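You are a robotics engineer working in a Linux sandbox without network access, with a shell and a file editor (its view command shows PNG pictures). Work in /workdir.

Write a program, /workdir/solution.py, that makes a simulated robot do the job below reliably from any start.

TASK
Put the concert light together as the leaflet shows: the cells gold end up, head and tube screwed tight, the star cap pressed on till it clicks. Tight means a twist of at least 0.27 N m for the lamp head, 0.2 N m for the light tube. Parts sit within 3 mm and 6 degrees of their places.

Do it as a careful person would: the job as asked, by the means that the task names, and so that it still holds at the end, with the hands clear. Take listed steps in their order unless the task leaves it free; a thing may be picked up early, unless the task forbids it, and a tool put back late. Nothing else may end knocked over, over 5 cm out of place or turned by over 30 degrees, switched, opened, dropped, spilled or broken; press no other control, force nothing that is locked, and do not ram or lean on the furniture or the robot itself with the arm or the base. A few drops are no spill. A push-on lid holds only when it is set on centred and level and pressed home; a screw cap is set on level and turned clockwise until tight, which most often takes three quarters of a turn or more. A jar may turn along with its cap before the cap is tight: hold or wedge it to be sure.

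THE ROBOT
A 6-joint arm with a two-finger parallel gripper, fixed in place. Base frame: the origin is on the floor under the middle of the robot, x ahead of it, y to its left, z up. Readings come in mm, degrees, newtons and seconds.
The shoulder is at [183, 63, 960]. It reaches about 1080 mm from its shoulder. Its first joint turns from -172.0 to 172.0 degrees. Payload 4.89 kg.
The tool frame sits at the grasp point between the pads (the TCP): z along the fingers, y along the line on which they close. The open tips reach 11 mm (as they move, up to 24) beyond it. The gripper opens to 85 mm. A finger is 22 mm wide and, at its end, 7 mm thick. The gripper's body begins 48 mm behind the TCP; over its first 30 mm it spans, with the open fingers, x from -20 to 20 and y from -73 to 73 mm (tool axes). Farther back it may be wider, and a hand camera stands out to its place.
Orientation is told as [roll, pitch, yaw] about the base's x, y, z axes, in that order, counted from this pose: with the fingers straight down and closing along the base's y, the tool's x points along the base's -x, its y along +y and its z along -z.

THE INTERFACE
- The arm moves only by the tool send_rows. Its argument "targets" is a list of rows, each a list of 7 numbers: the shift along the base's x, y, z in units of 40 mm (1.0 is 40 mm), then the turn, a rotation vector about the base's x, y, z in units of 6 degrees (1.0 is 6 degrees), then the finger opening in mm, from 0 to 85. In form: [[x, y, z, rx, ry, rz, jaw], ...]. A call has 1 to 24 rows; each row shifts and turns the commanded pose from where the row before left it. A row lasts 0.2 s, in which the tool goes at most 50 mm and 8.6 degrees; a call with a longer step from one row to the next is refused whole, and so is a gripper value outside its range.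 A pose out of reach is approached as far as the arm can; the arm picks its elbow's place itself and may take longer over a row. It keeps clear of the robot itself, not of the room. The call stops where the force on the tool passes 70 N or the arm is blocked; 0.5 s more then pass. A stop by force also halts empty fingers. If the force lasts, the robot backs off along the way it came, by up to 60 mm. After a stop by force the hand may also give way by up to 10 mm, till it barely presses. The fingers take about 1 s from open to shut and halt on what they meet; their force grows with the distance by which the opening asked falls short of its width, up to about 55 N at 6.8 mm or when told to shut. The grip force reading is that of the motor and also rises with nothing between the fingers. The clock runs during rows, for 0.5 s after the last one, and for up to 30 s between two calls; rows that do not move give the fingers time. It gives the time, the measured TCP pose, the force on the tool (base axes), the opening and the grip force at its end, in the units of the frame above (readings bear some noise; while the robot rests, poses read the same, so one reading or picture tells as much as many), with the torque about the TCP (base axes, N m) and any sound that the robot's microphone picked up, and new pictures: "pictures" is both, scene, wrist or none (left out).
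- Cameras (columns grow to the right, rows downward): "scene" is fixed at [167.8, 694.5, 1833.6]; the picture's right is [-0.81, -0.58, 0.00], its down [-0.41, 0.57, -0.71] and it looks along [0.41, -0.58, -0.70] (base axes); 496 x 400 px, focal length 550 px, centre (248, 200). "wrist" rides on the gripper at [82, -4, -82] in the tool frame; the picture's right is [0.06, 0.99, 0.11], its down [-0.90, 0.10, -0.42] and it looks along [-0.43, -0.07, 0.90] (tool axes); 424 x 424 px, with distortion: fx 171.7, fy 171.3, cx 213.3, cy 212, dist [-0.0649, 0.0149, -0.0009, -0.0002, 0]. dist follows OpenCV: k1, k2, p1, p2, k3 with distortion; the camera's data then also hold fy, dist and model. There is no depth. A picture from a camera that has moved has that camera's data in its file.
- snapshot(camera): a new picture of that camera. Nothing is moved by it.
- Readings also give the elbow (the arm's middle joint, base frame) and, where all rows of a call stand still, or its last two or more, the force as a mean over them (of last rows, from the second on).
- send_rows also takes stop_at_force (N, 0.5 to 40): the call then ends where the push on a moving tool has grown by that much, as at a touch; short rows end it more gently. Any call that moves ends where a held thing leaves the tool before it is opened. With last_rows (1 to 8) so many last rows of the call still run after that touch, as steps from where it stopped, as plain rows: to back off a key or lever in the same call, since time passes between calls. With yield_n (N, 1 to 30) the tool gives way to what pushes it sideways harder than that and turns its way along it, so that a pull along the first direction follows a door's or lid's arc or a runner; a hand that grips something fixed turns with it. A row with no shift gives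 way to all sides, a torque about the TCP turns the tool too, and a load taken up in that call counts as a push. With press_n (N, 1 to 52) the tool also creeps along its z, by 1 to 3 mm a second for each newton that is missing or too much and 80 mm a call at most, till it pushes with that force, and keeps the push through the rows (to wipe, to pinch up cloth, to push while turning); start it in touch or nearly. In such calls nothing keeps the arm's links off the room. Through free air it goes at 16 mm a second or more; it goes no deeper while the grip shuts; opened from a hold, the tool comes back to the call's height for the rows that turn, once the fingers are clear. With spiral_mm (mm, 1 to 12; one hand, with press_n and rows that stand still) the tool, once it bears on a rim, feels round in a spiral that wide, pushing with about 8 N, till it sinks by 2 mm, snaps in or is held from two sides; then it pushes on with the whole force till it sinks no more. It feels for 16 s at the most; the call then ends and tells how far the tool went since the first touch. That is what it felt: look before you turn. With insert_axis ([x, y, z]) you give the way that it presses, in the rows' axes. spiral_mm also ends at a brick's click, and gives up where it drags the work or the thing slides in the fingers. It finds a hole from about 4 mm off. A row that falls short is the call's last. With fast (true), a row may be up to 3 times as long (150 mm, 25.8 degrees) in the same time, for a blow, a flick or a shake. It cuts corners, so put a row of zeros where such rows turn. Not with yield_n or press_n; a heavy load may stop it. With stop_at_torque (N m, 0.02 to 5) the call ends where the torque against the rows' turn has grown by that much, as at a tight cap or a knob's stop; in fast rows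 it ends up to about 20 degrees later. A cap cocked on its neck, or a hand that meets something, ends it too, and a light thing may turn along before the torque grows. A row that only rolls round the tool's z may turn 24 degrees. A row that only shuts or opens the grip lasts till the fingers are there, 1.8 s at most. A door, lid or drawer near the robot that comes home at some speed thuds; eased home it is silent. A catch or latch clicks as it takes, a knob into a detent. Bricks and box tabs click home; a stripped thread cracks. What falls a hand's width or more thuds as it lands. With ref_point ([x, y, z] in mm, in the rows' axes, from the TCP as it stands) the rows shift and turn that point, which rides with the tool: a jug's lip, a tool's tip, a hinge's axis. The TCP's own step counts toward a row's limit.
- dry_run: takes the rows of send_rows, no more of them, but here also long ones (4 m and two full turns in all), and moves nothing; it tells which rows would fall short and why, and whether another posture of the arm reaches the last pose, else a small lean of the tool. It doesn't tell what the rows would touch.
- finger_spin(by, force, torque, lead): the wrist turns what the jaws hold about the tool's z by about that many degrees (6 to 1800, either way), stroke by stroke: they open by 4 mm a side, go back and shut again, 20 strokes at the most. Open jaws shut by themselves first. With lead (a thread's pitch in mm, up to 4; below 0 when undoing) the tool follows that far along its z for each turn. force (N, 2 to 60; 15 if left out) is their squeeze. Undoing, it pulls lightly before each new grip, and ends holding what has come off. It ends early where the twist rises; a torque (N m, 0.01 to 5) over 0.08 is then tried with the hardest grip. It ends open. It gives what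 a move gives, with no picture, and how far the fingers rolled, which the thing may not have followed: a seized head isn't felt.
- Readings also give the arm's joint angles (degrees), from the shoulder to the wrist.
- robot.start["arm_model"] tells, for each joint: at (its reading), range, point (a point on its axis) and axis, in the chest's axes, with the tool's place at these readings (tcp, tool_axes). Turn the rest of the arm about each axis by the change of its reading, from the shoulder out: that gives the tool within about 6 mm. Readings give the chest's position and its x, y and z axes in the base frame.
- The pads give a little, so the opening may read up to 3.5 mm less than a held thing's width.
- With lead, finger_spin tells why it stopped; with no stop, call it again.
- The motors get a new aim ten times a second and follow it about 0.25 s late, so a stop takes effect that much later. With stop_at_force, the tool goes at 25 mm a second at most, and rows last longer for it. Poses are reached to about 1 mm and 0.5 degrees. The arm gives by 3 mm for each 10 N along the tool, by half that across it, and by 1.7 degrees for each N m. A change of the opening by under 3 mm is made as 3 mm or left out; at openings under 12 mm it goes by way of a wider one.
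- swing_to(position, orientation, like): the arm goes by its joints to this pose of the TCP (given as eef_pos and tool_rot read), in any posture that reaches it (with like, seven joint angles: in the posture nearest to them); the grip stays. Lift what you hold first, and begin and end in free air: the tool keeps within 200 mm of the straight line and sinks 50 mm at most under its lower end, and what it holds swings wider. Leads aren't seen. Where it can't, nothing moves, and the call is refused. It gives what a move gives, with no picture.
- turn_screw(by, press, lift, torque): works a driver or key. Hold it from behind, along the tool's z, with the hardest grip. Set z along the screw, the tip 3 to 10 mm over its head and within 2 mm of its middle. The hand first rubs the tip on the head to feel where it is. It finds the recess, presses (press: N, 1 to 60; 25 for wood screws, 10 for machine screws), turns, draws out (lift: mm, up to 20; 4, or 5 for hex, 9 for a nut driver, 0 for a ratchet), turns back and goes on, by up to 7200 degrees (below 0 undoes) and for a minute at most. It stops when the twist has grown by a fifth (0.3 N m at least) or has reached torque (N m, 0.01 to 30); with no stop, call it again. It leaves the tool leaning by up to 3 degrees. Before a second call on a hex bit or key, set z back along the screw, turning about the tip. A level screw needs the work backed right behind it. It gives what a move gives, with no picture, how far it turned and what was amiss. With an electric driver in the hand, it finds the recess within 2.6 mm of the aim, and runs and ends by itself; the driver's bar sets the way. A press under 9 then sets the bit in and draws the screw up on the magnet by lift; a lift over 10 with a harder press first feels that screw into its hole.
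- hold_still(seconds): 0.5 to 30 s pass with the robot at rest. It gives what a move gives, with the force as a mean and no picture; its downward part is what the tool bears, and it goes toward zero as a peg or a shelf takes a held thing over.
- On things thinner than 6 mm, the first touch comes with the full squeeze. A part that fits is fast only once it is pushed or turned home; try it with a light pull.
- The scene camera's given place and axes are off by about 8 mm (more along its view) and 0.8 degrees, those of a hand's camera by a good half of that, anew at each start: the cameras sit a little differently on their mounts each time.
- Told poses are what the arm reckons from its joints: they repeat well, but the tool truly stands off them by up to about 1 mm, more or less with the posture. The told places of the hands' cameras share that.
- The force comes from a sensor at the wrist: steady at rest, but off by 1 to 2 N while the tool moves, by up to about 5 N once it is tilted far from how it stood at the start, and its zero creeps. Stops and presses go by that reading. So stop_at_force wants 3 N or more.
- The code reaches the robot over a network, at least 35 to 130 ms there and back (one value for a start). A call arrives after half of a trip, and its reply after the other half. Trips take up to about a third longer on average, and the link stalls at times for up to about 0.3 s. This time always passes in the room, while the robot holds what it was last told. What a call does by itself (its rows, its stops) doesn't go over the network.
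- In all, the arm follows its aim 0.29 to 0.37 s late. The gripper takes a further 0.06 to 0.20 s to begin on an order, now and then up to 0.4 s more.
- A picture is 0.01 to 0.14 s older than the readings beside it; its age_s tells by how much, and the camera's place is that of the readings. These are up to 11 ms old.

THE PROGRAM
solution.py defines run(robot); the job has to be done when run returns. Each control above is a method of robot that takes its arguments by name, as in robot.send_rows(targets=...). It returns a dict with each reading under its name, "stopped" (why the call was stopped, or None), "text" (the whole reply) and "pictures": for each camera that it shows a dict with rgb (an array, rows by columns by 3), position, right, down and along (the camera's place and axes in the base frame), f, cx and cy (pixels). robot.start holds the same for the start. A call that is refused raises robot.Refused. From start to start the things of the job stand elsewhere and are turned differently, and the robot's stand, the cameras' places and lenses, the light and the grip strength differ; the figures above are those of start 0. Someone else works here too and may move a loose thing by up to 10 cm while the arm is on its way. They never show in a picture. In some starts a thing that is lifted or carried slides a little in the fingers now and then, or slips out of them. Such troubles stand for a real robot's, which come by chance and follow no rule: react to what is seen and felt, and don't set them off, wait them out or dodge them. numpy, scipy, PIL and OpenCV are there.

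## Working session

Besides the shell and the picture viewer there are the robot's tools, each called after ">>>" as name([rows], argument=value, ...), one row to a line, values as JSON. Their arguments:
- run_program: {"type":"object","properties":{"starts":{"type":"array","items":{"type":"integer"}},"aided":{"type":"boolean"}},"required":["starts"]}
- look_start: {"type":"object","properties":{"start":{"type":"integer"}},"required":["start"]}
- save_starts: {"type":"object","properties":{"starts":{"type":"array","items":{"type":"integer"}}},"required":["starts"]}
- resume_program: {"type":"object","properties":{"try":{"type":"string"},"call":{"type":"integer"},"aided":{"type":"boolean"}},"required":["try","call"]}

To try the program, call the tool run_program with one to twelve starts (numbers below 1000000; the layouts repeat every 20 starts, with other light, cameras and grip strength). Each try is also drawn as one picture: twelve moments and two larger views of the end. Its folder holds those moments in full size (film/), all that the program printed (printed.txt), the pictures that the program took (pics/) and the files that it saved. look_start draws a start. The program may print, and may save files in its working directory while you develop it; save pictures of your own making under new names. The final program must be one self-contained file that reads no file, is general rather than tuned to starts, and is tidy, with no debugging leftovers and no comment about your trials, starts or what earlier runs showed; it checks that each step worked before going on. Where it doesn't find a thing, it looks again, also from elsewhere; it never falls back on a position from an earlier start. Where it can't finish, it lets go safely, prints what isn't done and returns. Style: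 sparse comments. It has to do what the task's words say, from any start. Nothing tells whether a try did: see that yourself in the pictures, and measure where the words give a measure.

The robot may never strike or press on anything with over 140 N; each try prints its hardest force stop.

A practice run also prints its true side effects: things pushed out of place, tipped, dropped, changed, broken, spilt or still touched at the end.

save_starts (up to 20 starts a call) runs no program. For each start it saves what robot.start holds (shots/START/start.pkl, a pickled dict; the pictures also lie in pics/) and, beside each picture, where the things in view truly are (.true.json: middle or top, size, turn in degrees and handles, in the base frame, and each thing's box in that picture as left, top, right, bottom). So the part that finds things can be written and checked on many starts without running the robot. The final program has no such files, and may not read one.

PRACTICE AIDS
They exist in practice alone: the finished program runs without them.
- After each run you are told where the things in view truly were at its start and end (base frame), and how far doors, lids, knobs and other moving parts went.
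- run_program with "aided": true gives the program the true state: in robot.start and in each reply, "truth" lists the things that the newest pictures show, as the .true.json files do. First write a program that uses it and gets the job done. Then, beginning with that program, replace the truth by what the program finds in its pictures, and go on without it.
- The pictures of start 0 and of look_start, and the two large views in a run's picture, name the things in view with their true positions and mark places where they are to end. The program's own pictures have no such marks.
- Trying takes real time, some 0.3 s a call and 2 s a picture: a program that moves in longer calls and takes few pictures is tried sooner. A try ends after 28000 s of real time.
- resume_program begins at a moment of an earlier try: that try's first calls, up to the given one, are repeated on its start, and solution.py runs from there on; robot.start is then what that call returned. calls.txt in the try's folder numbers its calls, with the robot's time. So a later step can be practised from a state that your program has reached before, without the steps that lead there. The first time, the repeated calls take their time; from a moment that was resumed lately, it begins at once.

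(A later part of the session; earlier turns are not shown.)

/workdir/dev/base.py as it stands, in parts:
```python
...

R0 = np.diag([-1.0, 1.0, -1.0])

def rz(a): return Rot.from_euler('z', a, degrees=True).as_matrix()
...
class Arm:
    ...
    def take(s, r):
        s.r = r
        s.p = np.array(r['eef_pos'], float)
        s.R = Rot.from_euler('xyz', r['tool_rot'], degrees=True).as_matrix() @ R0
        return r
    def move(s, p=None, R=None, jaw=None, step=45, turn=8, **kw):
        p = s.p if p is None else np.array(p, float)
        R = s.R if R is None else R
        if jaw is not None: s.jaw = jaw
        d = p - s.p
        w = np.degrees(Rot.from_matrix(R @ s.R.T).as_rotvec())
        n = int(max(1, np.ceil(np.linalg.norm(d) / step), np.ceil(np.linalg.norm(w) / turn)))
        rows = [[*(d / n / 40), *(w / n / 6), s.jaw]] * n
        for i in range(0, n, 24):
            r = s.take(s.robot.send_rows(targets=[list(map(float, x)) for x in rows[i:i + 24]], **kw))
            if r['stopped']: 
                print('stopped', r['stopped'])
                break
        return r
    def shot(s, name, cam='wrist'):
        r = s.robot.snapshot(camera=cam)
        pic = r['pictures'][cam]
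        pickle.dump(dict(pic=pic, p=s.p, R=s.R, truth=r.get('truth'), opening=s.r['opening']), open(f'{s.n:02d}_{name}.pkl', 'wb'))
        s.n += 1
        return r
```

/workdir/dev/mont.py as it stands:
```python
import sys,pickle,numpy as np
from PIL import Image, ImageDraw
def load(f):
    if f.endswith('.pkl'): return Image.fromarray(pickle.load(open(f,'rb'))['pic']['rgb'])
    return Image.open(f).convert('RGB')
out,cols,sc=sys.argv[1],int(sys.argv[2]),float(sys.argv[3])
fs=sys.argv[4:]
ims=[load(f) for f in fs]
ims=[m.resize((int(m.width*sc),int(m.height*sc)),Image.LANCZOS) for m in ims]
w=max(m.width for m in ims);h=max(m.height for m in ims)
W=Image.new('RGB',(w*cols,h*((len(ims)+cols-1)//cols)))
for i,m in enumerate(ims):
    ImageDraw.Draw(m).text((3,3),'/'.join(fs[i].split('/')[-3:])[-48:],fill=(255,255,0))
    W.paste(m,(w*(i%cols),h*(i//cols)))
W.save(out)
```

View /workdir/pics/a.png

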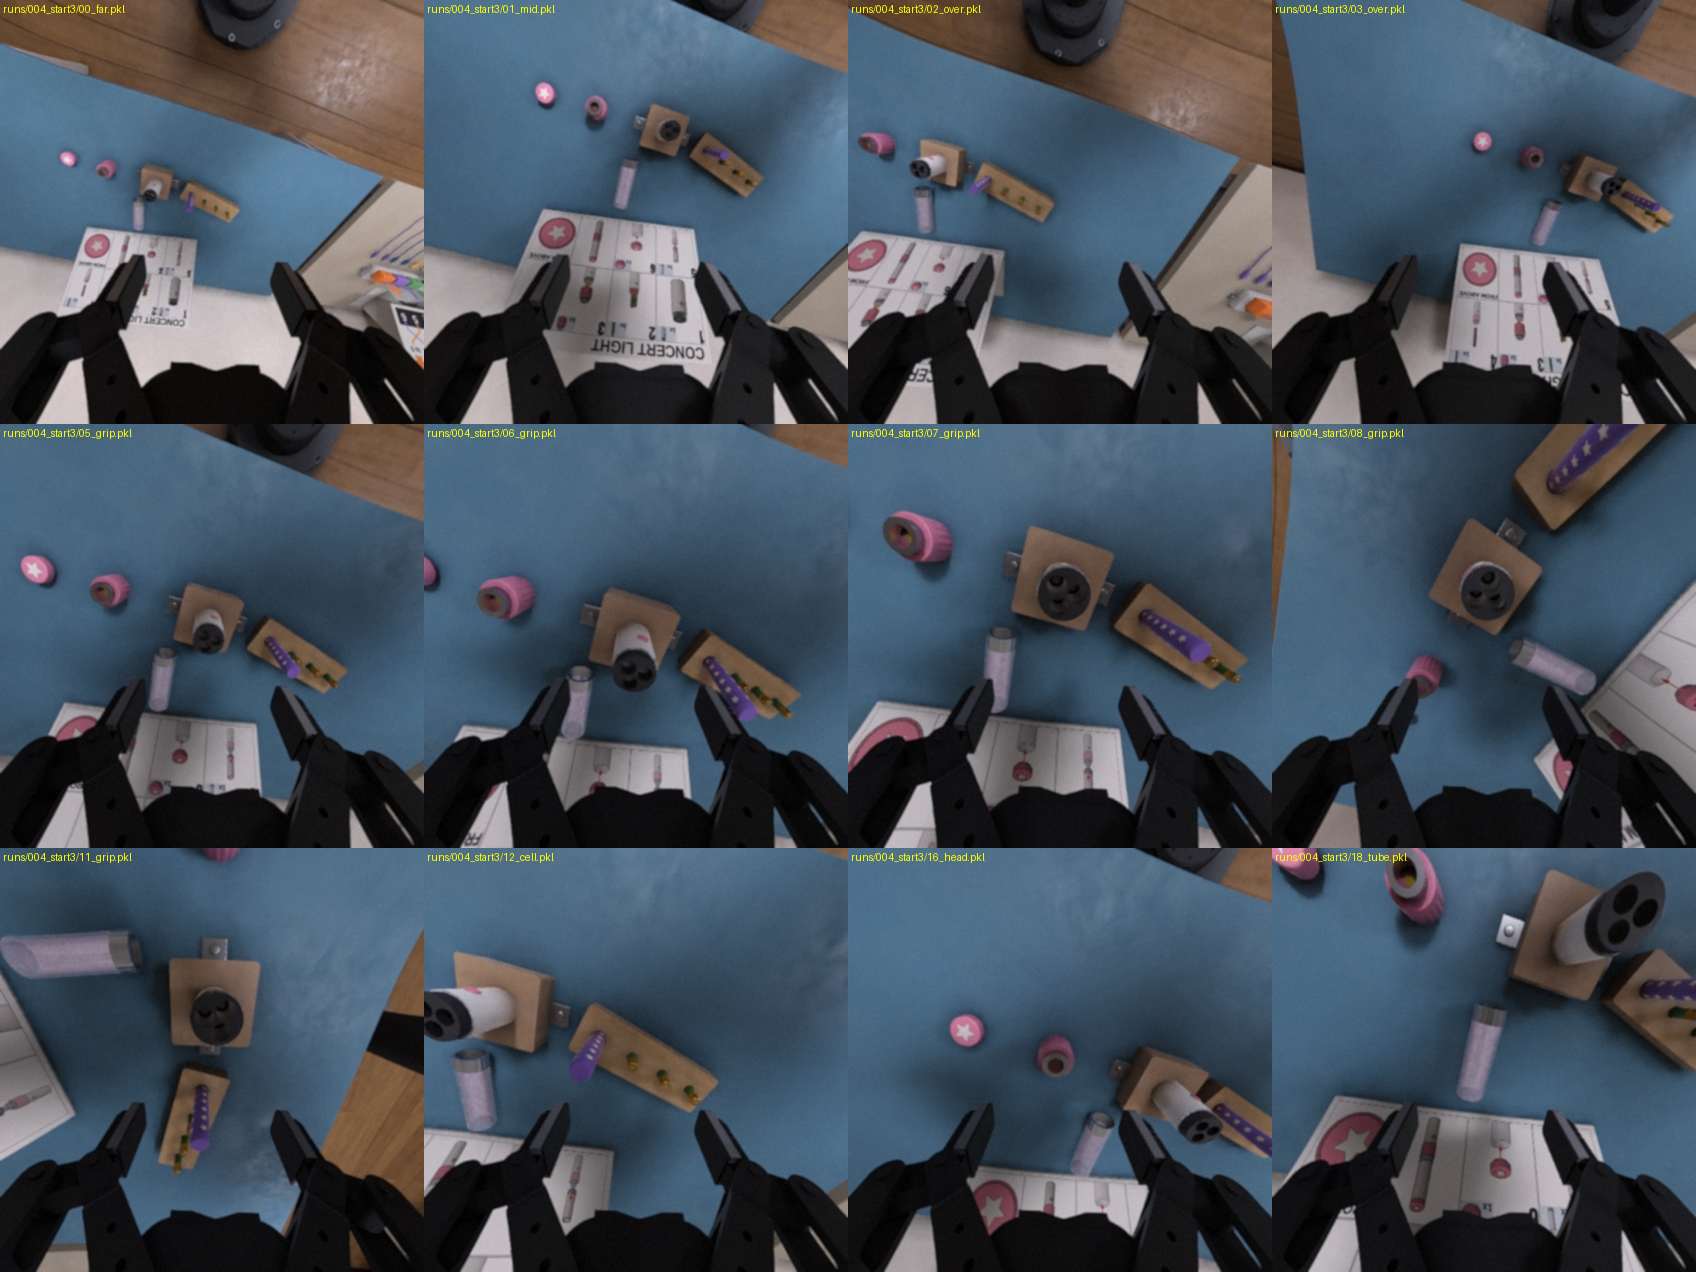

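```bash
cd /workdir && cat > dev/vis0.py <<'EOF'
import pickle,numpy as np,cv2
def proj(p,X):
    X=np.asarray(X,float)-p['position']
    z=X@p['along'];x=X@p['right']/z;y=X@p['down']/z
    k1,k2,p1,p2,k3=p.get('dist',np.zeros(5)); r2=x*x+y*y
    k=1+r2*(k1+r2*(k2+r2*k3))
    return np.stack([p['cx']+p['f']*(x*k+2*p1*x*y+p2*(r2+2*x*x)),p['cy']+p.get('fy',p['f'])*(y*k+p1*(r2+2*y*y)+2*p2*x*y)],-1)
def rect(p,c,u,v,half,res):
    g=np.arange(-half,half+1e-6,res)
    X=np.array(c)+g[None,:,None]*np.array(u)+g[:,None,None]*np.array(v)
    uv=proj(p,X).astype(np.float32)
    return cv2.remap(p['rgb'],uv[...,0],uv[...,1],cv2.INTER_CUBIC)
EOF
python3 - <<'EOF'
import sys,glob; sys.path.insert(0,'/workdir/dev')
from vis0 import *
rows=[]
for r in ('004_start12','004_start3'):
    T=pickle.load(open(f'/workdir/runs/{r}/truth.pk','rb'))
    print(T['light grip'],T['leaflet'],T.get('cell holder'))
    g=np.array(T['light grip']['centre']);g[2]=T['light grip']['foot_top_z'][1]
    row=[]
    for i in (6,7,8,11):
        d=pickle.load(open(glob.glob(f'/workdir/runs/{r}/{i:02d}_*.pkl')[0],'rb'))
        im=rect(d['pic'],g,[1,0,0],[0,-1,0],25,0.125)
        im=(255*(im/255.)**0.5).astype(np.uint8)
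        im[::40,::2]=(0,255,0);im[::2,::40]=(0,255,0)
        row.append(im)
    rows.append(np.hstack(row))
cv2.imwrite('/workdir/pics/a.png',np.vstack(rows)[...,::-1])
EOF
```

```text
{'name': 'light grip', 'centre': [591.0, -209.0, 796.0], 'size': [34.0, 34.0, 90.0], 'yaw': -90.0, 'tilt': 0, 'foot_top_z': [751.0, 841.0]} {'name': 'leaflet', 'centre': [757.0, -179.0, 871.0], 'size': [395.0, 181.0, 249.0], 'yaw': -89.0, 'tilt': 0, 'foot_top_z': [747.0, 996.0]} {'name': 'cell holder', 'centre': [462.0, -74.0, 758.0], 'size': [170.0, 55.0, 22.0], 'yaw': -84.0, 'tilt': 0, 'foot_top_z': [747.0, 769.0]}
{'name': 'light grip', 'centre': [660.0, -290.0, 784.0], 'size': [37.0, 37.0, 97.0], 'yaw': -111.0, 'tilt': 0, 'foot_top_z': [735.0, 832.0]} {'name': 'leaflet', 'centre': [977.0, -380.0, 860.0], 'size': [410.0, 188.0, 259.0], 'yaw': -95.0, 'tilt': 0, 'foot_top_z': [731.0, 990.0]} {'name': 'cell holder', 'centre': [723.0, -131.0, 743.0], 'size': [183.0, 59.0, 24.0], 'yaw': -118.0, 'tilt': 0, 'foot_top_z': [731.0, 755.0]}
```

View /workdir/pics/a.png

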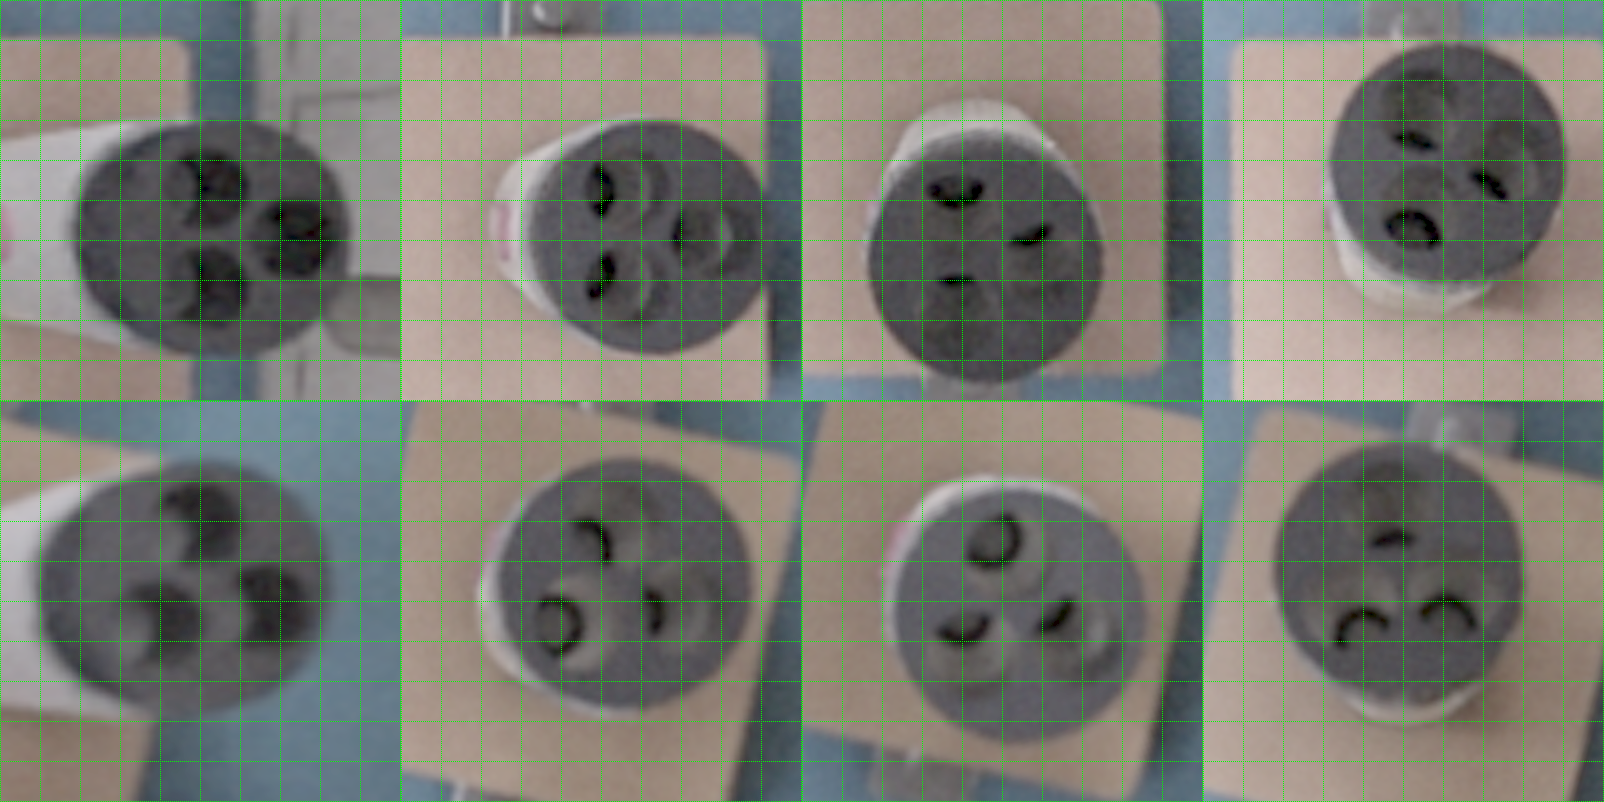

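```bash
cd /workdir && cat >> dev/base.py <<'EOF'
    def grip(s, jaw):
        s.jaw = jaw
        return s.take(s.robot.send_rows(targets=[[0, 0, 0, 0, 0, 0, jaw]]))
    def say(s, name):
        r = s.r
        extra = [l for l in r['text'].split('\n') if l.split(':')[0] not in ('time', 'eef_pos', 'tool_rot', 'contact_force', 'torque', 'opening', 'grasp_force', 'joint angles', 'elbow', 'chest position', 'chest axes')]
        print(name, r['time'], r['eef_pos'], r['tool_rot'], 'F', r['contact_force'], 'T', r['torque'], 'o', r['opening'], r['grasp_force'], extra)
EOF
cat dev/base.py > solution.py; cat >> solution.py <<'EOF'

def run(robot):
    a = Arm(robot)
    g = np.array([591, -209, 841.])
    cells = [[456, -14, 795], [460, -54, 795], [464, -93.5, 795]]
    R = rz(-84) @ R0
    for k, c in enumerate(cells):
        c = np.array(c, float)
        a.move([c[0], c[1], 930], R, 28)
        a.move(c + [0, 0, 12], R); a.say('at')
        a.shot('pre')
        a.grip(6); a.say('grip')
        a.move(c + [0, 0, 60], R, step=15); a.say('lift')
        a.shot('held')
        a.move([c[0], c[1], 930], R)
        h = g + rz(120 * k) @ [7.5, 0, 0]
        a.move([h[0], h[1], 930], R)
        a.move(h + [0, 0, 44 + 12 + 4], R); a.say('over')
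        a.shot('over')
        a.move(h + [0, 0, 40], R, step=4, stop_at_force=5); a.say('down')
        a.shot('in')
        if k == 0:
            a.move(h + [0, 0, 20], R, step=2, stop_at_force=5); a.say('down')
        a.grip(16); a.say('open')
        a.shot('open')
        a.move([h[0], h[1], 930], R)
    print(a.r.keys())
EOF
```

```text
(no output)
```

>>> run_program(starts=[12], aided=true)

```text
start 12: the program ran to its end; ended at 51 s after 46 calls; force stops 0; side effects: none; picture: runs/005_start12/film.png
truly, at the start (base frame, mm): slim cell middle [456.0, -14.0, 773.0], turned 72.0 degrees; slim cell middle [460.0, -54.0, 773.0], turned 126.0 degrees; slim cell middle [464.0, -94.0, 773.0], turned 56.0 degrees; glitter rod middle [469.0, -135.0, 798.0], turned -21.0 degrees; lamp head middle [561.0, -347.0, 769.0], turned -147.0 degrees; light tube middle [604.0, -430.0, 763.0], turned -157.0 degrees; star cap middle [488.0, -517.0, 756.0], turned 3.0 degrees; cell holder middle [462.0, -74.0, 758.0], turned -84.0 degrees; leaflet middle [757.0, -179.0, 871.0], turned -89.0 degrees
truly, at the end (base frame, mm): slim cell middle [598.0, -209.0, 831.0], turned 73.0 degrees; slim cell middle [587.0, -203.0, 831.0], turned 130.0 degrees; slim cell middle [587.0, -216.0, 831.0], turned 46.0 degrees; glitter rod middle [469.0, -135.0, 798.0], turned -21.0 degrees; lamp head middle [561.0, -347.0, 769.0], turned -147.0 degrees; light tube middle [604.0, -430.0, 763.0], turned -157.0 degrees; star cap middle [488.0, -517.0, 756.0], turned 3.0 degrees; light grip middle [591.0, -209.0, 796.0], turned -89.0 degrees; leaflet middle [757.0, -179.0, 871.0], turned -89.0 degrees; cell holder middle [462.0, -74.0, 758.0], turned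 -84.0 degrees
 [0.0, -0.09, -0.01] o 15.5 0.2 ['mean force: [-0.57, -0.01, -0.96]', "joints allow a turn about the tool's z of: [120.0, -220.0]"]
at 23.2 [459.9, -53.4, 807.5] [0.0, 0.2, -83.7] F [0.5, -0.5, 0.4] T [0.06, 0.08, 0.01] o 28.1 0.1 ["joints allow a turn about the tool's z of: [110.0, -230.0]"]
grip 25.6 [459.9, -53.4, 807.4] [0.0, 0.2, -83.7] F [0.5, -0.4, 0.2] T [0.06, 0.07, 0.01] o 10.4 55.7 ['mean force: [0.55, -0.46, 0.29]', "joints allow a turn about the tool's z of: [110.0, -230.0]"]
lift 27.2 [459.6, -54.4, 855.0] [-0.1, -0.3, -84.2] F [0.6, -0.4, -0.5] T [0.05, 0.09, 0.0] o 10.4 55.0 ["joints allow a turn about the tool's z of: [110.0, -230.0]"]
over 31.4 [587.4, -202.5, 900.9] [0.0, 0.0, -83.9] F [0.1, -0.5, 0.0] T [0.07, 0.0, 0.01] o 10.4 55.8 ["joints allow a turn about the tool's z of: [120.0, -220.0]"]
down 33.3 [587.6, -202.8, 880.5] [0.0, 0.0, -83.9] F [0.3, 0.3, -0.6] T [-0.03, 0.06, 0.01] o 10.4 55.7 ["joints allow a turn about the tool's z of: [120.0, -220.0]"]
open 34.6 [587.6, -202.8, 880.5] [0.0, 0.0, -84.4] F [0.4, -0.4, 0.0] T [0.05, 0.07, 0.01] o 15.8 0.1 ['mean force: [0.34, -0.22, -0.15]', "joints allow a turn about the tool's z of: [120.0, -220.0]"]
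at 38.9 [464.1, -93.2, 807.6] [-0.1, 0.1, -83.9] F [0.1, -0.6, 0.3] T [0.08, 0.03, 0.01] o 28.1 0.0 ["joints allow a turn about the tool's z of: [120.0, -220.0]"]
grip 41.3 [464.0, -93.2, 807.6] [0.0, 0.0, -83.9] F [0.0, -0.7, 0.2] T [0.09, 0.02, 0.0] o 10.4 58.8 ['mean force: [0.04, -0.57, 0.31]', "joints allow a turn about the tool's z of: [120.0, -220.0]"]
lift 42.9 [464.3, -93.3, 854.5] [0.0, 0.0, -83.9] F [-0.2, 0.1, 0.1] T [-0.01, -0.01, -0.01] o 10.4 58.4 ["joints allow a turn about the tool's z of: [120.0, -220.0]"]
over 46.7 [586.6, -215.6, 901.1] [0.0, 0.1, -83.8] F [0.4, -0.2, -0.1] T [0.01, 0.05, 0.01] o 10.4 59.3 ["joints allow a turn about the tool's z of: [120.0, -220.0]"]
down 48.8 [587.5, -215.1, 880.8] [0.0, 0.0, -83.9] F [-0.4, -0.4, 0.6] T [0.06, -0.03, 0.02] o 10.4 59.7 ["joints allow a turn about the tool's z of: [120.0, -220.0]"]
open 50.1 [587.5, -215.1, 880.8] [0.0, 0.0, -83.9] F [-0.6, -0.3, 0.7] T [0.04, -0.08, 0.02] o 15.5 0.0 ['mean force: [-0.55, -0.27, 0.67]', "joints allow a turn about the tool's z of: [120.0, -220.0]"]
dict_keys(['stopped', 'text', 'time', 'eef_pos', 'tool_rot', 'contact_force', 'torque', 'opening', 'grasp_force', 'joint angles', 'elbow', "joints allow a turn about the tool's z of", 'chest position', 'chest axes', 'truth', 'pictures'])
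```

```bash
cd /workdir && head -7 runs/005_start12/printed.txt | cut -c1-260; tail -1 runs/005_start12/calls.txt
python3 - <<'EOF'
s=open('/workdir/dev/base.py').read()
s=s.replace("'chest axes')]","'chest axes', 'mean force', \"joints allow a turn about the tool's z of\")]")
s=s.replace("r['grasp_force'], extra)","r['grasp_force'], extra, file=LOG, flush=True)")
s=s.replace("print('stopped', r['stopped'])\n","pass\n")
s=s.replace("R0 = np.diag","LOG = open('log.txt', 'w')\nR0 = np.diag")
open('/workdir/dev/base.py','w').write(s)
EOF
cat dev/base.py > solution.py; cat >> solution.py <<'EOF'

def run(robot):
    a = Arm(robot)
    g = np.array([591, -209, 841.])
    c = np.array([561, -347, 747.])
    R = rz(90) @ R0
    a.move([c[0], c[1], 930], rz(0) @ R0, 56)
    a.move([c[0], c[1], 930], R, 56)
    a.move(c + [0, 0, 30], R); a.say('at')
    a.grip(30); a.say('grip')
    a.move([c[0], c[1], 930], R); a.say('lift')
    a.shot('held')
    a.move([g[0], g[1], 930], R)
    a.move(g + [0, 0, 30 + 18], R); a.say('over')
    a.shot('over')
    a.move(g + [0, 0, 15], R, step=3, stop_at_force=5); a.say('down')
    r = a.shot('down')
    print([t for t in r['truth'] if t['name'] in ('lamp head', 'light grip')], file=LOG)
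    for i in range(8):
        a.take(robot.send_rows(targets=[[0, 0, 0, 0, 0, -1.25, a.jaw]] * 4, press_n=6, stop_at_torque=0.3)); a.say('turn')
        if a.r['stopped']: break
    r = a.shot('turned')
    print([t for t in r['truth'] if t['name'] in ('lamp head', 'light grip')], file=LOG)
    a.take(robot.finger_spin(by=900, force=20, torque=0.4, lead=3)); a.say('spin')
    r = a.shot('spun')
    print([t for t in r['truth'] if t['name'] in ('lamp head', 'light grip')], file=LOG)
EOF
```

```text
at 4.3 [456.3, -14.1, 807.1] [-0.2, -0.2, -83.6] F [0.1, -0.2, 0.2] T [0.03, 0.01, 0.01] o 28.4 0.1 ["joints allow a turn about the tool's z of: [110.0, -230.0]"]
grip 6.7 [456.2, -14.1, 807.0] [-0.1, -0.2, -83.6] F [0.3, -0.1, 0.0] T [0.01, 0.05, 0.01] o 10.4 54.0 ['mean force: [0.22, -0.16, 0.1]', "joints allow a turn about the tool's z of: [110.0, -230.0]"]
lift 8.3 [456.0, -13.9, 855.0] [-0.1, -0.2, -84.1] F [1.0, 0.1, -0.8] T [-0.02, 0.13, -0.01] o 10.4 53.8 ["joints allow a turn about the tool's z of: [110.0, -230.0]"]
over 12.6 [598.4, -208.2, 900.9] [-0.1, -0.2, -84.1] F [-0.2, 0.1, -0.1] T [-0.01, -0.02, 0.0] o 10.4 53.5 ["joints allow a turn about the tool's z of: [120.0, -220.0]"]
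down 14.5 [599.3, -209.6, 881.3] [0.2, 0.2, -83.7] F [0.0, -0.2, 0.2] T [0.02, 0.01, 0.01] o 10.4 53.3 ["joints allow a turn about the tool's z of: [120.0, -220.0]"]
stopped stopped in row 11: the force on the tool changed by as much as was asked; the commanded pose now lies on the row's line, as far along as the tool got
down 17.6 [597.4, -209.0, 864.8] [0.3, 0.0, -83.9] F [-0.3, -0.1, -0.9] T [-0.02, -0.06, -0.01] o 10.4 53.3 ["joints allow a turn about the tool's z of: [120.0, -220.0]", "stopped in row 11: the force on the tool changed by as much as was asked; the commanded 
46 51.4 s send_rows
```

>>> resume_program(try="005_start12", call=46, aided=true)

```text
start 12: the program ran to its end; ended at 147 s after 22 calls; force stops 0; side effects: the hand isn't clear of wr head; picture: runs/006_start12/film.png
truly, at the start (base frame, mm): slim cell middle [456.0, -14.0, 773.0], turned 72.0 degrees; slim cell middle [460.0, -54.0, 773.0], turned 126.0 degrees; slim cell middle [464.0, -94.0, 773.0], turned 56.0 degrees; glitter rod middle [469.0, -135.0, 798.0], turned -21.0 degrees; lamp head middle [561.0, -347.0, 769.0], turned -147.0 degrees; light tube middle [604.0, -430.0, 763.0], turned -157.0 degrees; star cap middle [488.0, -517.0, 756.0], turned 3.0 degrees; cell holder middle [462.0, -74.0, 758.0], turned -84.0 degrees; leaflet middle [757.0, -179.0, 871.0], turned -89.0 degrees
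truly, at the end (base frame, mm): glitter rod middle [469.0, -135.0, 798.0], turned -21.0 degrees; lamp head middle [592.0, -210.0, 855.0], turned 176.0 degrees; light tube middle [604.0, -430.0, 763.0], turned -157.0 degrees; star cap middle [488.0, -517.0, 756.0], turned 3.0 degrees; light grip middle [592.0, -210.0, 796.0], turned -59.0 degrees; leaflet middle [757.0, -179.0, 871.0], turned -89.0 degrees; cell holder middle [462.0, -74.0, 758.0], turned -84.0 degrees
```

```bash
cd /workdir && cat $(ls -dt runs/*/ | head -1)log.txt
```

```text
at 59.1 [560.4, -346.9, 777.1] [-0.2, 0.1, 90.1] F [-0.7, -1.0, -0.3] T [0.14, -0.01, 0.0] o 56.2 0.1 []
grip 61.4 [560.6, -347.1, 777.3] [-0.2, 0.1, 90.1] F [-0.1, -0.9, -0.1] T [0.12, -0.01, 0.0] o 37.1 66.2 []
lift 63.0 [560.6, -347.2, 929.9] [0.1, 0.2, 89.6] F [0.7, -0.5, -0.8] T [0.06, 0.11, -0.01] o 37.1 65.8 []
over 65.7 [591.0, -208.9, 889.0] [-0.1, -0.1, 90.1] F [0.6, -0.7, -1.0] T [0.08, 0.09, 0.0] o 37.1 66.2 []
down 67.3 [591.6, -209.5, 883.7] [-0.1, 0.0, 90.1] F [0.4, -0.2, 0.1] T [0.03, 0.1, 0.01] o 37.1 66.0 ["stopped in row 5: the force on the tool changed by as much as was asked; the commanded pose now lies on the row's line, as far along as the tool got"]
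[{'name': 'lamp head', 'centre': [592.0, -202.0, 875.0], 'size': [38.0, 38.0, 44.0], 'yaw': -137.0, 'tilt': 0, 'foot_top_z': [853.0, 897.0]}, {'name': 'light grip', 'centre': [591.0, -209.0, 796.0], 'size': [34.0, 34.0, 90.0], 'yaw': -89.0, 'tilt': 0, 'foot_top_z': [751.0, 841.0]}]
turn 69.0 [592.3, -209.8, 883.8] [-0.3, 0.1, 60.2] F [1.1, -1.2, 6.5] T [-0.01, -0.04, 0.02] o 37.1 65.9 []
turn 70.6 [591.9, -210.3, 884.1] [-0.2, -0.3, 30.3] F [1.5, -1.8, 4.3] T [0.03, 0.07, 0.0] o 37.1 65.6 []
turn 72.2 [592.0, -209.9, 884.1] [-0.3, -0.3, 0.2] F [0.7, -1.8, 6.1] T [-0.09, 0.0, 0.02] o 37.1 66.5 []
turn 73.9 [591.8, -210.0, 884.2] [-0.1, -0.3, -29.8] F [0.5, -2.2, 6.9] T [-0.07, 0.04, 0.02] o 37.1 66.3 []
turn 75.5 [591.8, -210.0, 884.0] [0.2, -0.2, -59.8] F [-0.6, -1.7, 7.0] T [0.05, 0.05, 0.01] o 37.1 65.9 []
turn 77.0 [591.0, -209.9, 884.0] [0.1, -0.4, -89.8] F [-1.2, -1.2, 6.6] T [0.05, 0.16, 0.01] o 37.1 65.8 []
turn 78.6 [590.5, -209.8, 884.2] [0.1, -0.1, -119.9] F [-1.0, -0.6, 4.0] T [0.14, 0.13, 0.01] o 37.1 66.0 []
turn 80.2 [591.3, -209.8, 884.0] [-0.2, -0.1, -150.0] F [-2.0, 0.2, 6.4] T [0.12, 0.03, 0.01] o 37.1 65.2 []
[{'name': 'lamp head', 'centre': [586.0, -213.0, 876.0], 'size': [38.0, 38.0, 44.0], 'yaw': -17.0, 'tilt': 0, 'foot_top_z': [854.0, 898.0]}, {'name': 'light grip', 'centre': [593.0, -208.0, 796.0], 'size': [34.0, 34.0, 90.0], 'yaw': -94.0, 'tilt': 4, 'foot_top_z': [750.0, 843.0]}]
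spin 147.2 [590.7, -210.4, 884.5] [-0.4, 0.4, -149.7] F [0.1, -0.1, -0.5] T [0.02, 0.02, 0.01] o 54.7 0.1 ['fingers rolled: 900.0', 'strokes: 6']
[{'name': 'lamp head', 'centre': [592.0, -210.0, 855.0], 'size': [38.0, 38.0, 44.0], 'yaw': 176.0, 'tilt': 0, 'foot_top_z': [833.0, 877.0]}, {'name': 'light grip', 'centre': [592.0, -210.0, 796.0], 'size': [34.0, 34.0, 90.0], 'yaw': -59.0, 'tilt': 0, 'foot_top_z': [751.0, 841.0]}]
```

```bash
cd /workdir && python3 dev/mont.py pics/a.png 3 1.3 runs/006_start12/0[0-4]_*.pkl runs/005_start12/12_*.pkl
```

```text
(no output)
```

View /workdir/pics/a.png

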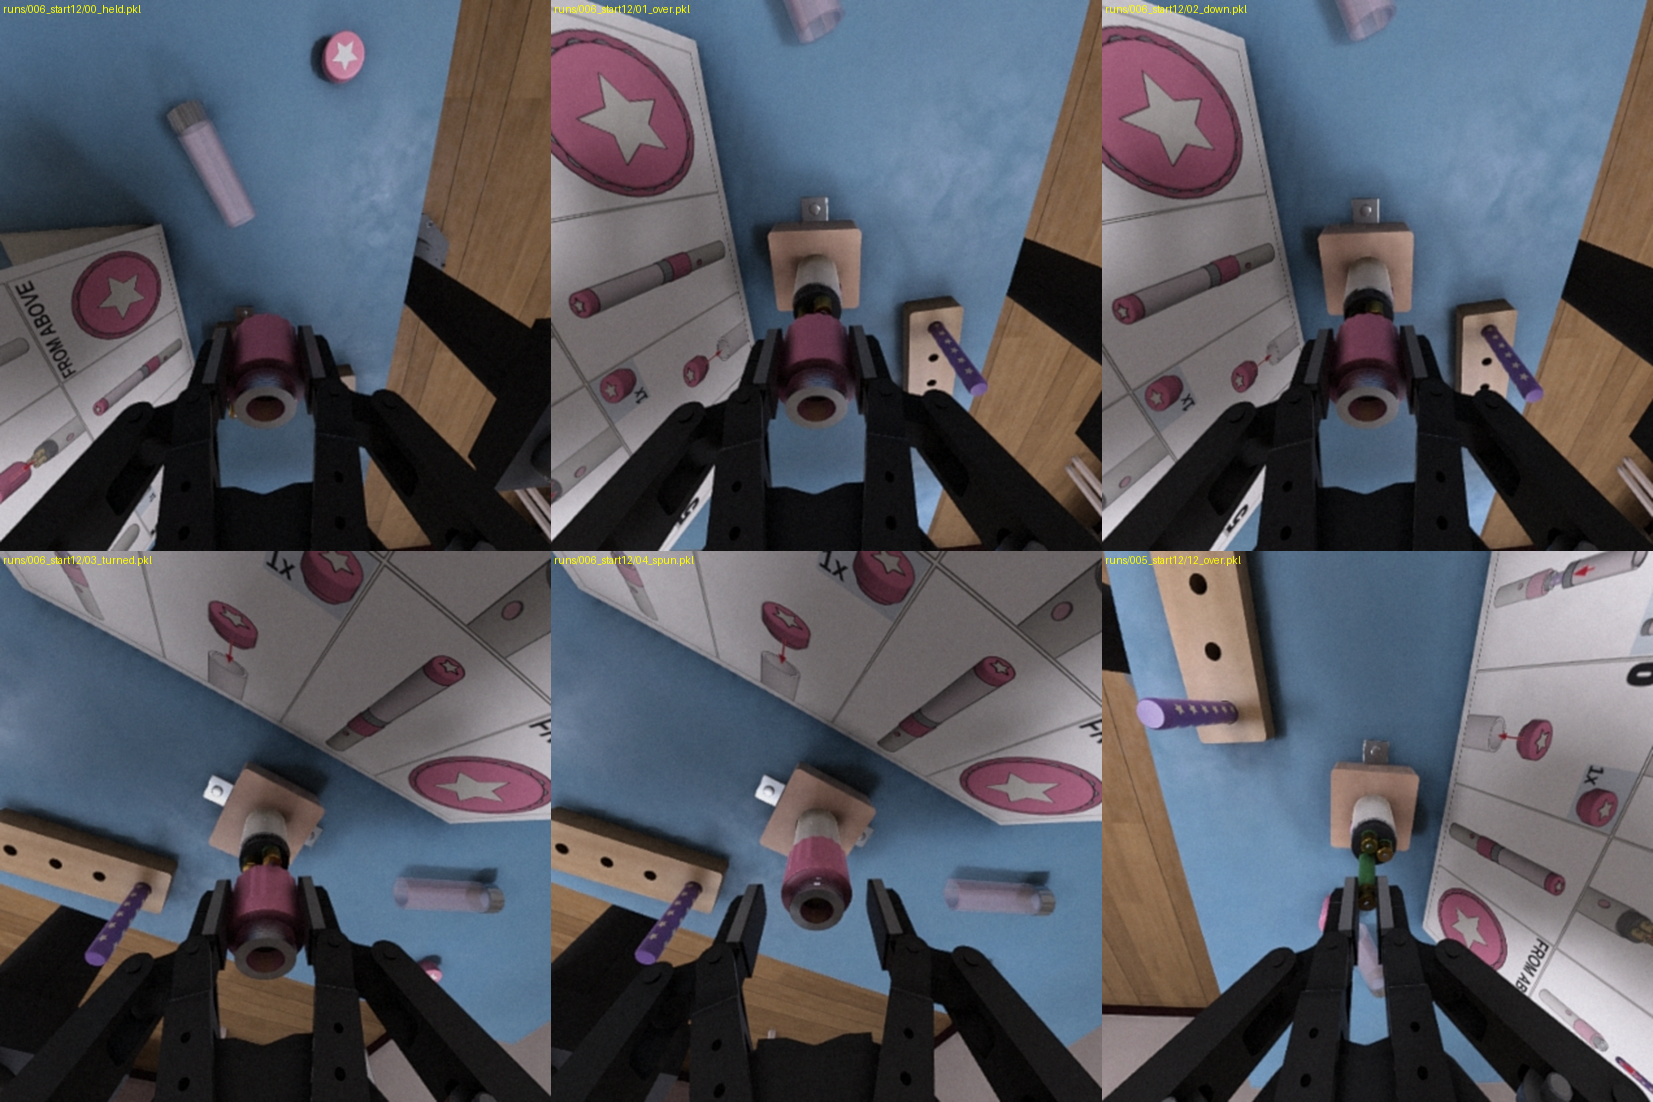

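```bash
cd /workdir && cat >> dev/base.py <<'EOF'
    def truth(s, tag, *names):
        r = s.shot(tag)
        out = {t['name']: t for t in r['truth'] if t['name'] in names}
        if len(out) < len(names):
            r = s.shot(tag, 'scene')
            out.update({t['name']: t for t in r['truth'] if t['name'] in names})
        print('  truth', tag, [(n, t['centre'], t['yaw'], t['tilt'], t['foot_top_z']) for n, t in out.items()], file=LOG, flush=True)
        return out.get(names[0])
EOF
sed -i "s/extra = \[l for l in/extra = [l[:70] for l in/" dev/base.py
cat dev/base.py > solution.py; cat >> solution.py <<'EOF'

def run(robot):
    a = Arm(robot)
    N = ('lamp head', 'light grip')
    g = np.array([591, -209, 841.])
    c = np.array([561, -347, 747.])
    R = rz(90) @ R0
    a.move([c[0], c[1], 930], rz(0) @ R0, 56)
    a.move([c[0], c[1], 930], R, 56)
    a.move(c + [0, 0, 30], R); a.say('at')
    a.truth('at', N[0])
    a.grip(30); a.say('grip')
    a.truth('grip', N[0])
    a.move([c[0], c[1], 930], R); a.say('lift')
    a.truth('held', N[0])
    a.move([g[0], g[1], 930], R)
    a.move(g + [0, 0, 30 + 18], R); a.say('over')
    t = a.truth('over', *N)
    d = g - t['centre']; d[2] = 0
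    a.move(a.p + d, R)
    a.move(a.p + [0, 0, -35], R, step=3, stop_at_force=5); a.say('down')
    t = a.truth('down', *N)
    a.grip(52)
    t = a.truth('open', *N)
    a.move([g[0], g[1], t['foot_top_z'][0] + 28], R)
    a.grip(34); a.say('grip')
    for i in range(9):
        a.take(robot.send_rows(targets=[[0, 0, 0, 0, 0, -1.25, a.jaw]] * 4, press_n=4, stop_at_torque=0.3)); a.say('turn')
        a.truth('turn', *N)
        if a.r['stopped']: break
    a.take(robot.finger_spin(by=720, force=20, torque=0.4, lead=3)); a.say('spin')
    a.truth('spun', *N)
EOF
```

```text
(no output)
```

>>> resume_program(try="005_start12", call=46, aided=true)

```text
start 12: the program ran to its end; ended at 146 s after 38 calls; force stops 0; side effects: the hand isn't clear of wr cell2; picture: runs/007_start12/film.png
truly, at the start (base frame, mm): slim cell middle [456.0, -14.0, 773.0], turned 72.0 degrees; slim cell middle [460.0, -54.0, 773.0], turned 126.0 degrees; slim cell middle [464.0, -94.0, 773.0], turned 56.0 degrees; glitter rod middle [469.0, -135.0, 798.0], turned -21.0 degrees; lamp head middle [561.0, -347.0, 769.0], turned -147.0 degrees; light tube middle [604.0, -430.0, 763.0], turned -157.0 degrees; star cap middle [488.0, -517.0, 756.0], turned 3.0 degrees; cell holder middle [462.0, -74.0, 758.0], turned -84.0 degrees; leaflet middle [757.0, -179.0, 871.0], turned -89.0 degrees
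truly, at the end (base frame, mm): glitter rod middle [469.0, -135.0, 798.0], turned -21.0 degrees; lamp head middle [591.0, -209.0, 854.0], turned -51.0 degrees; light tube middle [604.0, -430.0, 763.0], turned -157.0 degrees; star cap middle [488.0, -517.0, 756.0], turned 3.0 degrees; light grip middle [591.0, -209.0, 796.0], turned 176.0 degrees; leaflet middle [757.0, -179.0, 871.0], turned -89.0 degrees; cell holder middle [462.0, -74.0, 758.0], turned -84.0 degrees
```

```bash
cd /workdir && cat $(ls -dt runs/*/ | head -1)log.txt
```

```text
at 59.1 [560.4, -346.9, 777.1] [-0.2, 0.1, 90.1] F [-0.7, -1.0, -0.3] T [0.14, -0.01, 0.0] o 56.2 0.1 []
  truth at [('lamp head', [552.0, -344.0, 769.0], -148.0, 0, [747.0, 791.0])]
grip 61.5 [560.4, -346.9, 777.2] [-0.2, 0.2, 90.1] F [0.1, -1.3, -0.2] T [0.18, 0.01, 0.01] o 37.4 66.1 []
  truth grip [('lamp head', [561.0, -341.0, 769.0], -141.0, 0, [747.0, 791.0])]
lift 63.2 [561.0, -347.2, 930.2] [0.0, 0.2, 89.6] F [0.9, 0.1, -1.3] T [-0.03, 0.14, -0.01] o 37.4 66.0 []
  truth held [('lamp head', [561.0, -341.0, 922.0], -141.0, 0, [900.0, 944.0])]
over 65.9 [591.3, -208.9, 889.6] [-0.2, -0.1, 90.1] F [0.2, 0.3, -0.7] T [-0.03, 0.03, 0.01] o 37.4 66.6 []
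  truth over [('lamp head', [592.0, -203.0, 881.0], -141.0, 0, [859.0, 903.0]), ('light grip', [591.0, -209.0, 796.0], -89.0, 0, [751.0, 841.0])]
down 70.0 [590.4, -214.9, 863.7] [-0.1, 0.3, 90.1] F [0.4, 0.0, 0.7] T [0.11, -0.05, 0.0] o 37.4 65.9 ['stopped in row 12: the force on the tool changed by as much as was ask']
  truth down [('lamp head', [591.0, -209.0, 855.0], -141.0, 0, [833.0, 877.0]), ('light grip', [591.0, -209.0, 796.0], -89.0, 0, [751.0, 841.0])]
  truth open [('lamp head', [591.0, -209.0, 855.0], -141.0, 0, [833.0, 877.0]), ('light grip', [591.0, -209.0, 796.0], -89.0, 0, [751.0, 841.0])]
grip 74.8 [590.7, -208.8, 860.5] [-0.3, -0.2, 90.0] F [-0.5, 0.5, -0.3] T [-0.05, -0.06, 0.0] o 37.4 24.5 []
turn 76.4 [591.1, -209.1, 860.4] [-0.5, -0.2, 59.9] F [1.8, 0.3, 4.2] T [-0.02, 0.03, 0.02] o 37.4 25.1 []
  truth turn [('lamp head', [591.0, -209.0, 855.0], -171.0, 0, [833.0, 877.0]), ('light grip', [591.0, -209.0, 796.0], -107.0, 0, [751.0, 841.0])]
turn 78.2 [590.9, -209.3, 860.3] [-0.4, -0.2, 29.8] F [0.6, -0.8, 4.4] T [0.17, 0.0, 0.04] o 37.4 25.3 []
  truth turn [('lamp head', [591.0, -209.0, 855.0], 159.0, 0, [833.0, 877.0]), ('light grip', [591.0, -209.0, 796.0], -132.0, 0, [751.0, 841.0])]
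turn 79.9 [591.2, -209.7, 860.2] [-0.4, 0.0, -0.1] F [0.5, -0.1, 3.7] T [-0.06, -0.1, 0.03] o 37.4 25.4 []
  truth turn [('lamp head', [591.0, -209.0, 855.0], 129.0, 0, [833.0, 877.0]), ('light grip', [591.0, -209.0, 796.0], -148.0, 0, [751.0, 841.0])]
turn 81.8 [591.1, -209.6, 860.2] [-0.4, -0.2, -30.3] F [0.3, -0.7, 3.6] T [-0.12, -0.08, -0.01] o 37.4 24.8 []
  truth turn [('lamp head', [591.0, -209.0, 855.0], 99.0, 0, [833.0, 877.0]), ('light grip', [591.0, -209.0, 796.0], -170.0, 0, [751.0, 841.0])]
turn 83.5 [590.8, -210.0, 860.4] [-0.2, -0.1, -60.0] F [-0.6, -1.0, 4.4] T [-0.17, 0.12, 0.03] o 37.4 25.4 []
  truth turn [('lamp head', [591.0, -209.0, 855.0], 69.0, 0, [833.0, 877.0]), ('light grip', [591.0, -209.0, 796.0], 180.0, 0, [751.0, 841.0])]
turn 85.2 [590.9, -209.9, 860.3] [-0.3, -0.1, -90.0] F [-1.1, -1.0, 4.3] T [-0.09, 0.12, 0.04] o 37.4 25.1 []
  truth turn [('lamp head', [591.0, -209.0, 855.0], 39.0, 0, [833.0, 877.0]), ('light grip', [591.0, -208.0, 796.0], 164.0, 0, [751.0, 841.0])]
turn 86.9 [590.9, -209.7, 860.2] [-0.4, -0.2, -119.9] F [-1.5, -0.7, 3.9] T [-0.03, 0.01, 0.04] o 37.4 24.9 []
  truth turn [('lamp head', [591.0, -208.0, 855.0], 9.0, 0, [833.0, 877.0]), ('light grip', [591.0, -208.0, 796.0], 163.0, 0, [751.0, 841.0])]
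turn 88.6 [590.6, -209.2, 859.8] [-0.2, -0.2, -150.1] F [-1.9, 0.1, 5.0] T [0.03, 0.01, 0.02] o 37.4 25.0 []
  truth turn [('lamp head', [592.0, -208.0, 855.0], -21.0, 0, [833.0, 877.0]), ('light grip', [592.0, -208.0, 796.0], 149.0, 0, [751.0, 841.0])]
turn 90.3 [590.3, -208.8, 859.8] [-0.2, -0.2, 180.0] F [-0.2, -1.0, 4.2] T [0.14, 0.18, 0.03] o 37.4 24.9 []
  truth turn [('lamp head', [591.0, -208.0, 855.0], -51.0, 0, [832.0, 877.0]), ('light grip', [591.0, -208.0, 796.0], 133.0, 0, [751.0, 841.0])]
spin 145.6 [590.7, -209.5, 861.0] [0.9, -0.1, 179.7] F [-0.6, -0.4, -1.2] T [0.05, -0.09, -0.01] o 55.1 0.2 ['fingers rolled: 720.0', 'strokes: 5']
  truth spun [('lamp head', [591.0, -209.0, 854.0], -51.0, 0, [832.0, 876.0]), ('light grip', [591.0, -209.0, 796.0], 176.0, 0, [751.0, 841.0])]
```

```bash
cd /workdir && grep -n "" runs/007_start12/calls.txt | sed -n 58,66p
cat dev/base.py > solution.py; cat >> solution.py <<'EOF'

def run(robot):
    a = Arm(robot)
    N = ('lamp head', 'light grip')
    a.say('start')
    p0 = a.p.copy()
    for k in range(3):
        a.grip(0); a.say('grip')
        a.take(robot.send_rows(targets=[[0, 0, 0, 0, 0, 0, a.jaw]] * 4, press_n=30)); a.say('press')
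        for i in range(6):
            a.take(robot.send_rows(targets=[[0, 0, 0, 0, 0, -1.25, a.jaw]] * 6, press_n=30, stop_at_torque=0.4)); a.say('turn')
            a.truth('turn', *N)
            if a.r['stopped']: return
        a.grip(52)
        a.move(p0, rz(-45) @ R0)
        a.move(p0, rz(90) @ R0)
EOF
```

```text
58:58 67.0 s send_rows
59:59 70.0 s send_rows
60:60 70.1 s snapshot
61:61 71.5 s send_rows
62:62 71.6 s snapshot
63:63 72.6 s send_rows
64:64 74.8 s send_rows
65:65 76.4 s send_rows
66:66 76.5 s snapshot
```

>>> resume_program(try="007_start12", call=64, aided=true)

```text
start 12: the program ran to its end; ended at 155 s after 51 calls; force stops 0; side effects: the hand isn't clear of wr cell2; picture: runs/008_start12/film.png
truly, at the start (base frame, mm): slim cell middle [456.0, -14.0, 773.0], turned 72.0 degrees; slim cell middle [460.0, -54.0, 773.0], turned 126.0 degrees; slim cell middle [464.0, -94.0, 773.0], turned 56.0 degrees; glitter rod middle [469.0, -135.0, 798.0], turned -21.0 degrees; lamp head middle [561.0, -347.0, 769.0], turned -147.0 degrees; light tube middle [604.0, -430.0, 763.0], turned -157.0 degrees; star cap middle [488.0, -517.0, 756.0], turned 3.0 degrees; cell holder middle [462.0, -74.0, 758.0], turned -84.0 degrees; leaflet middle [757.0, -179.0, 871.0], turned -89.0 degrees
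truly, at the end (base frame, mm): glitter rod middle [469.0, -135.0, 798.0], turned -21.0 degrees; lamp head middle [592.0, -209.0, 852.0], turned 130.0 degrees; light tube middle [604.0, -430.0, 763.0], turned -157.0 degrees; star cap middle [488.0, -517.0, 756.0], turned 3.0 degrees; light grip middle [592.0, -209.0, 796.0], turned -102.0 degrees; leaflet middle [757.0, -179.0, 871.0], turned -89.0 degrees; cell holder middle [462.0, -74.0, 758.0], turned -84.0 degrees
```

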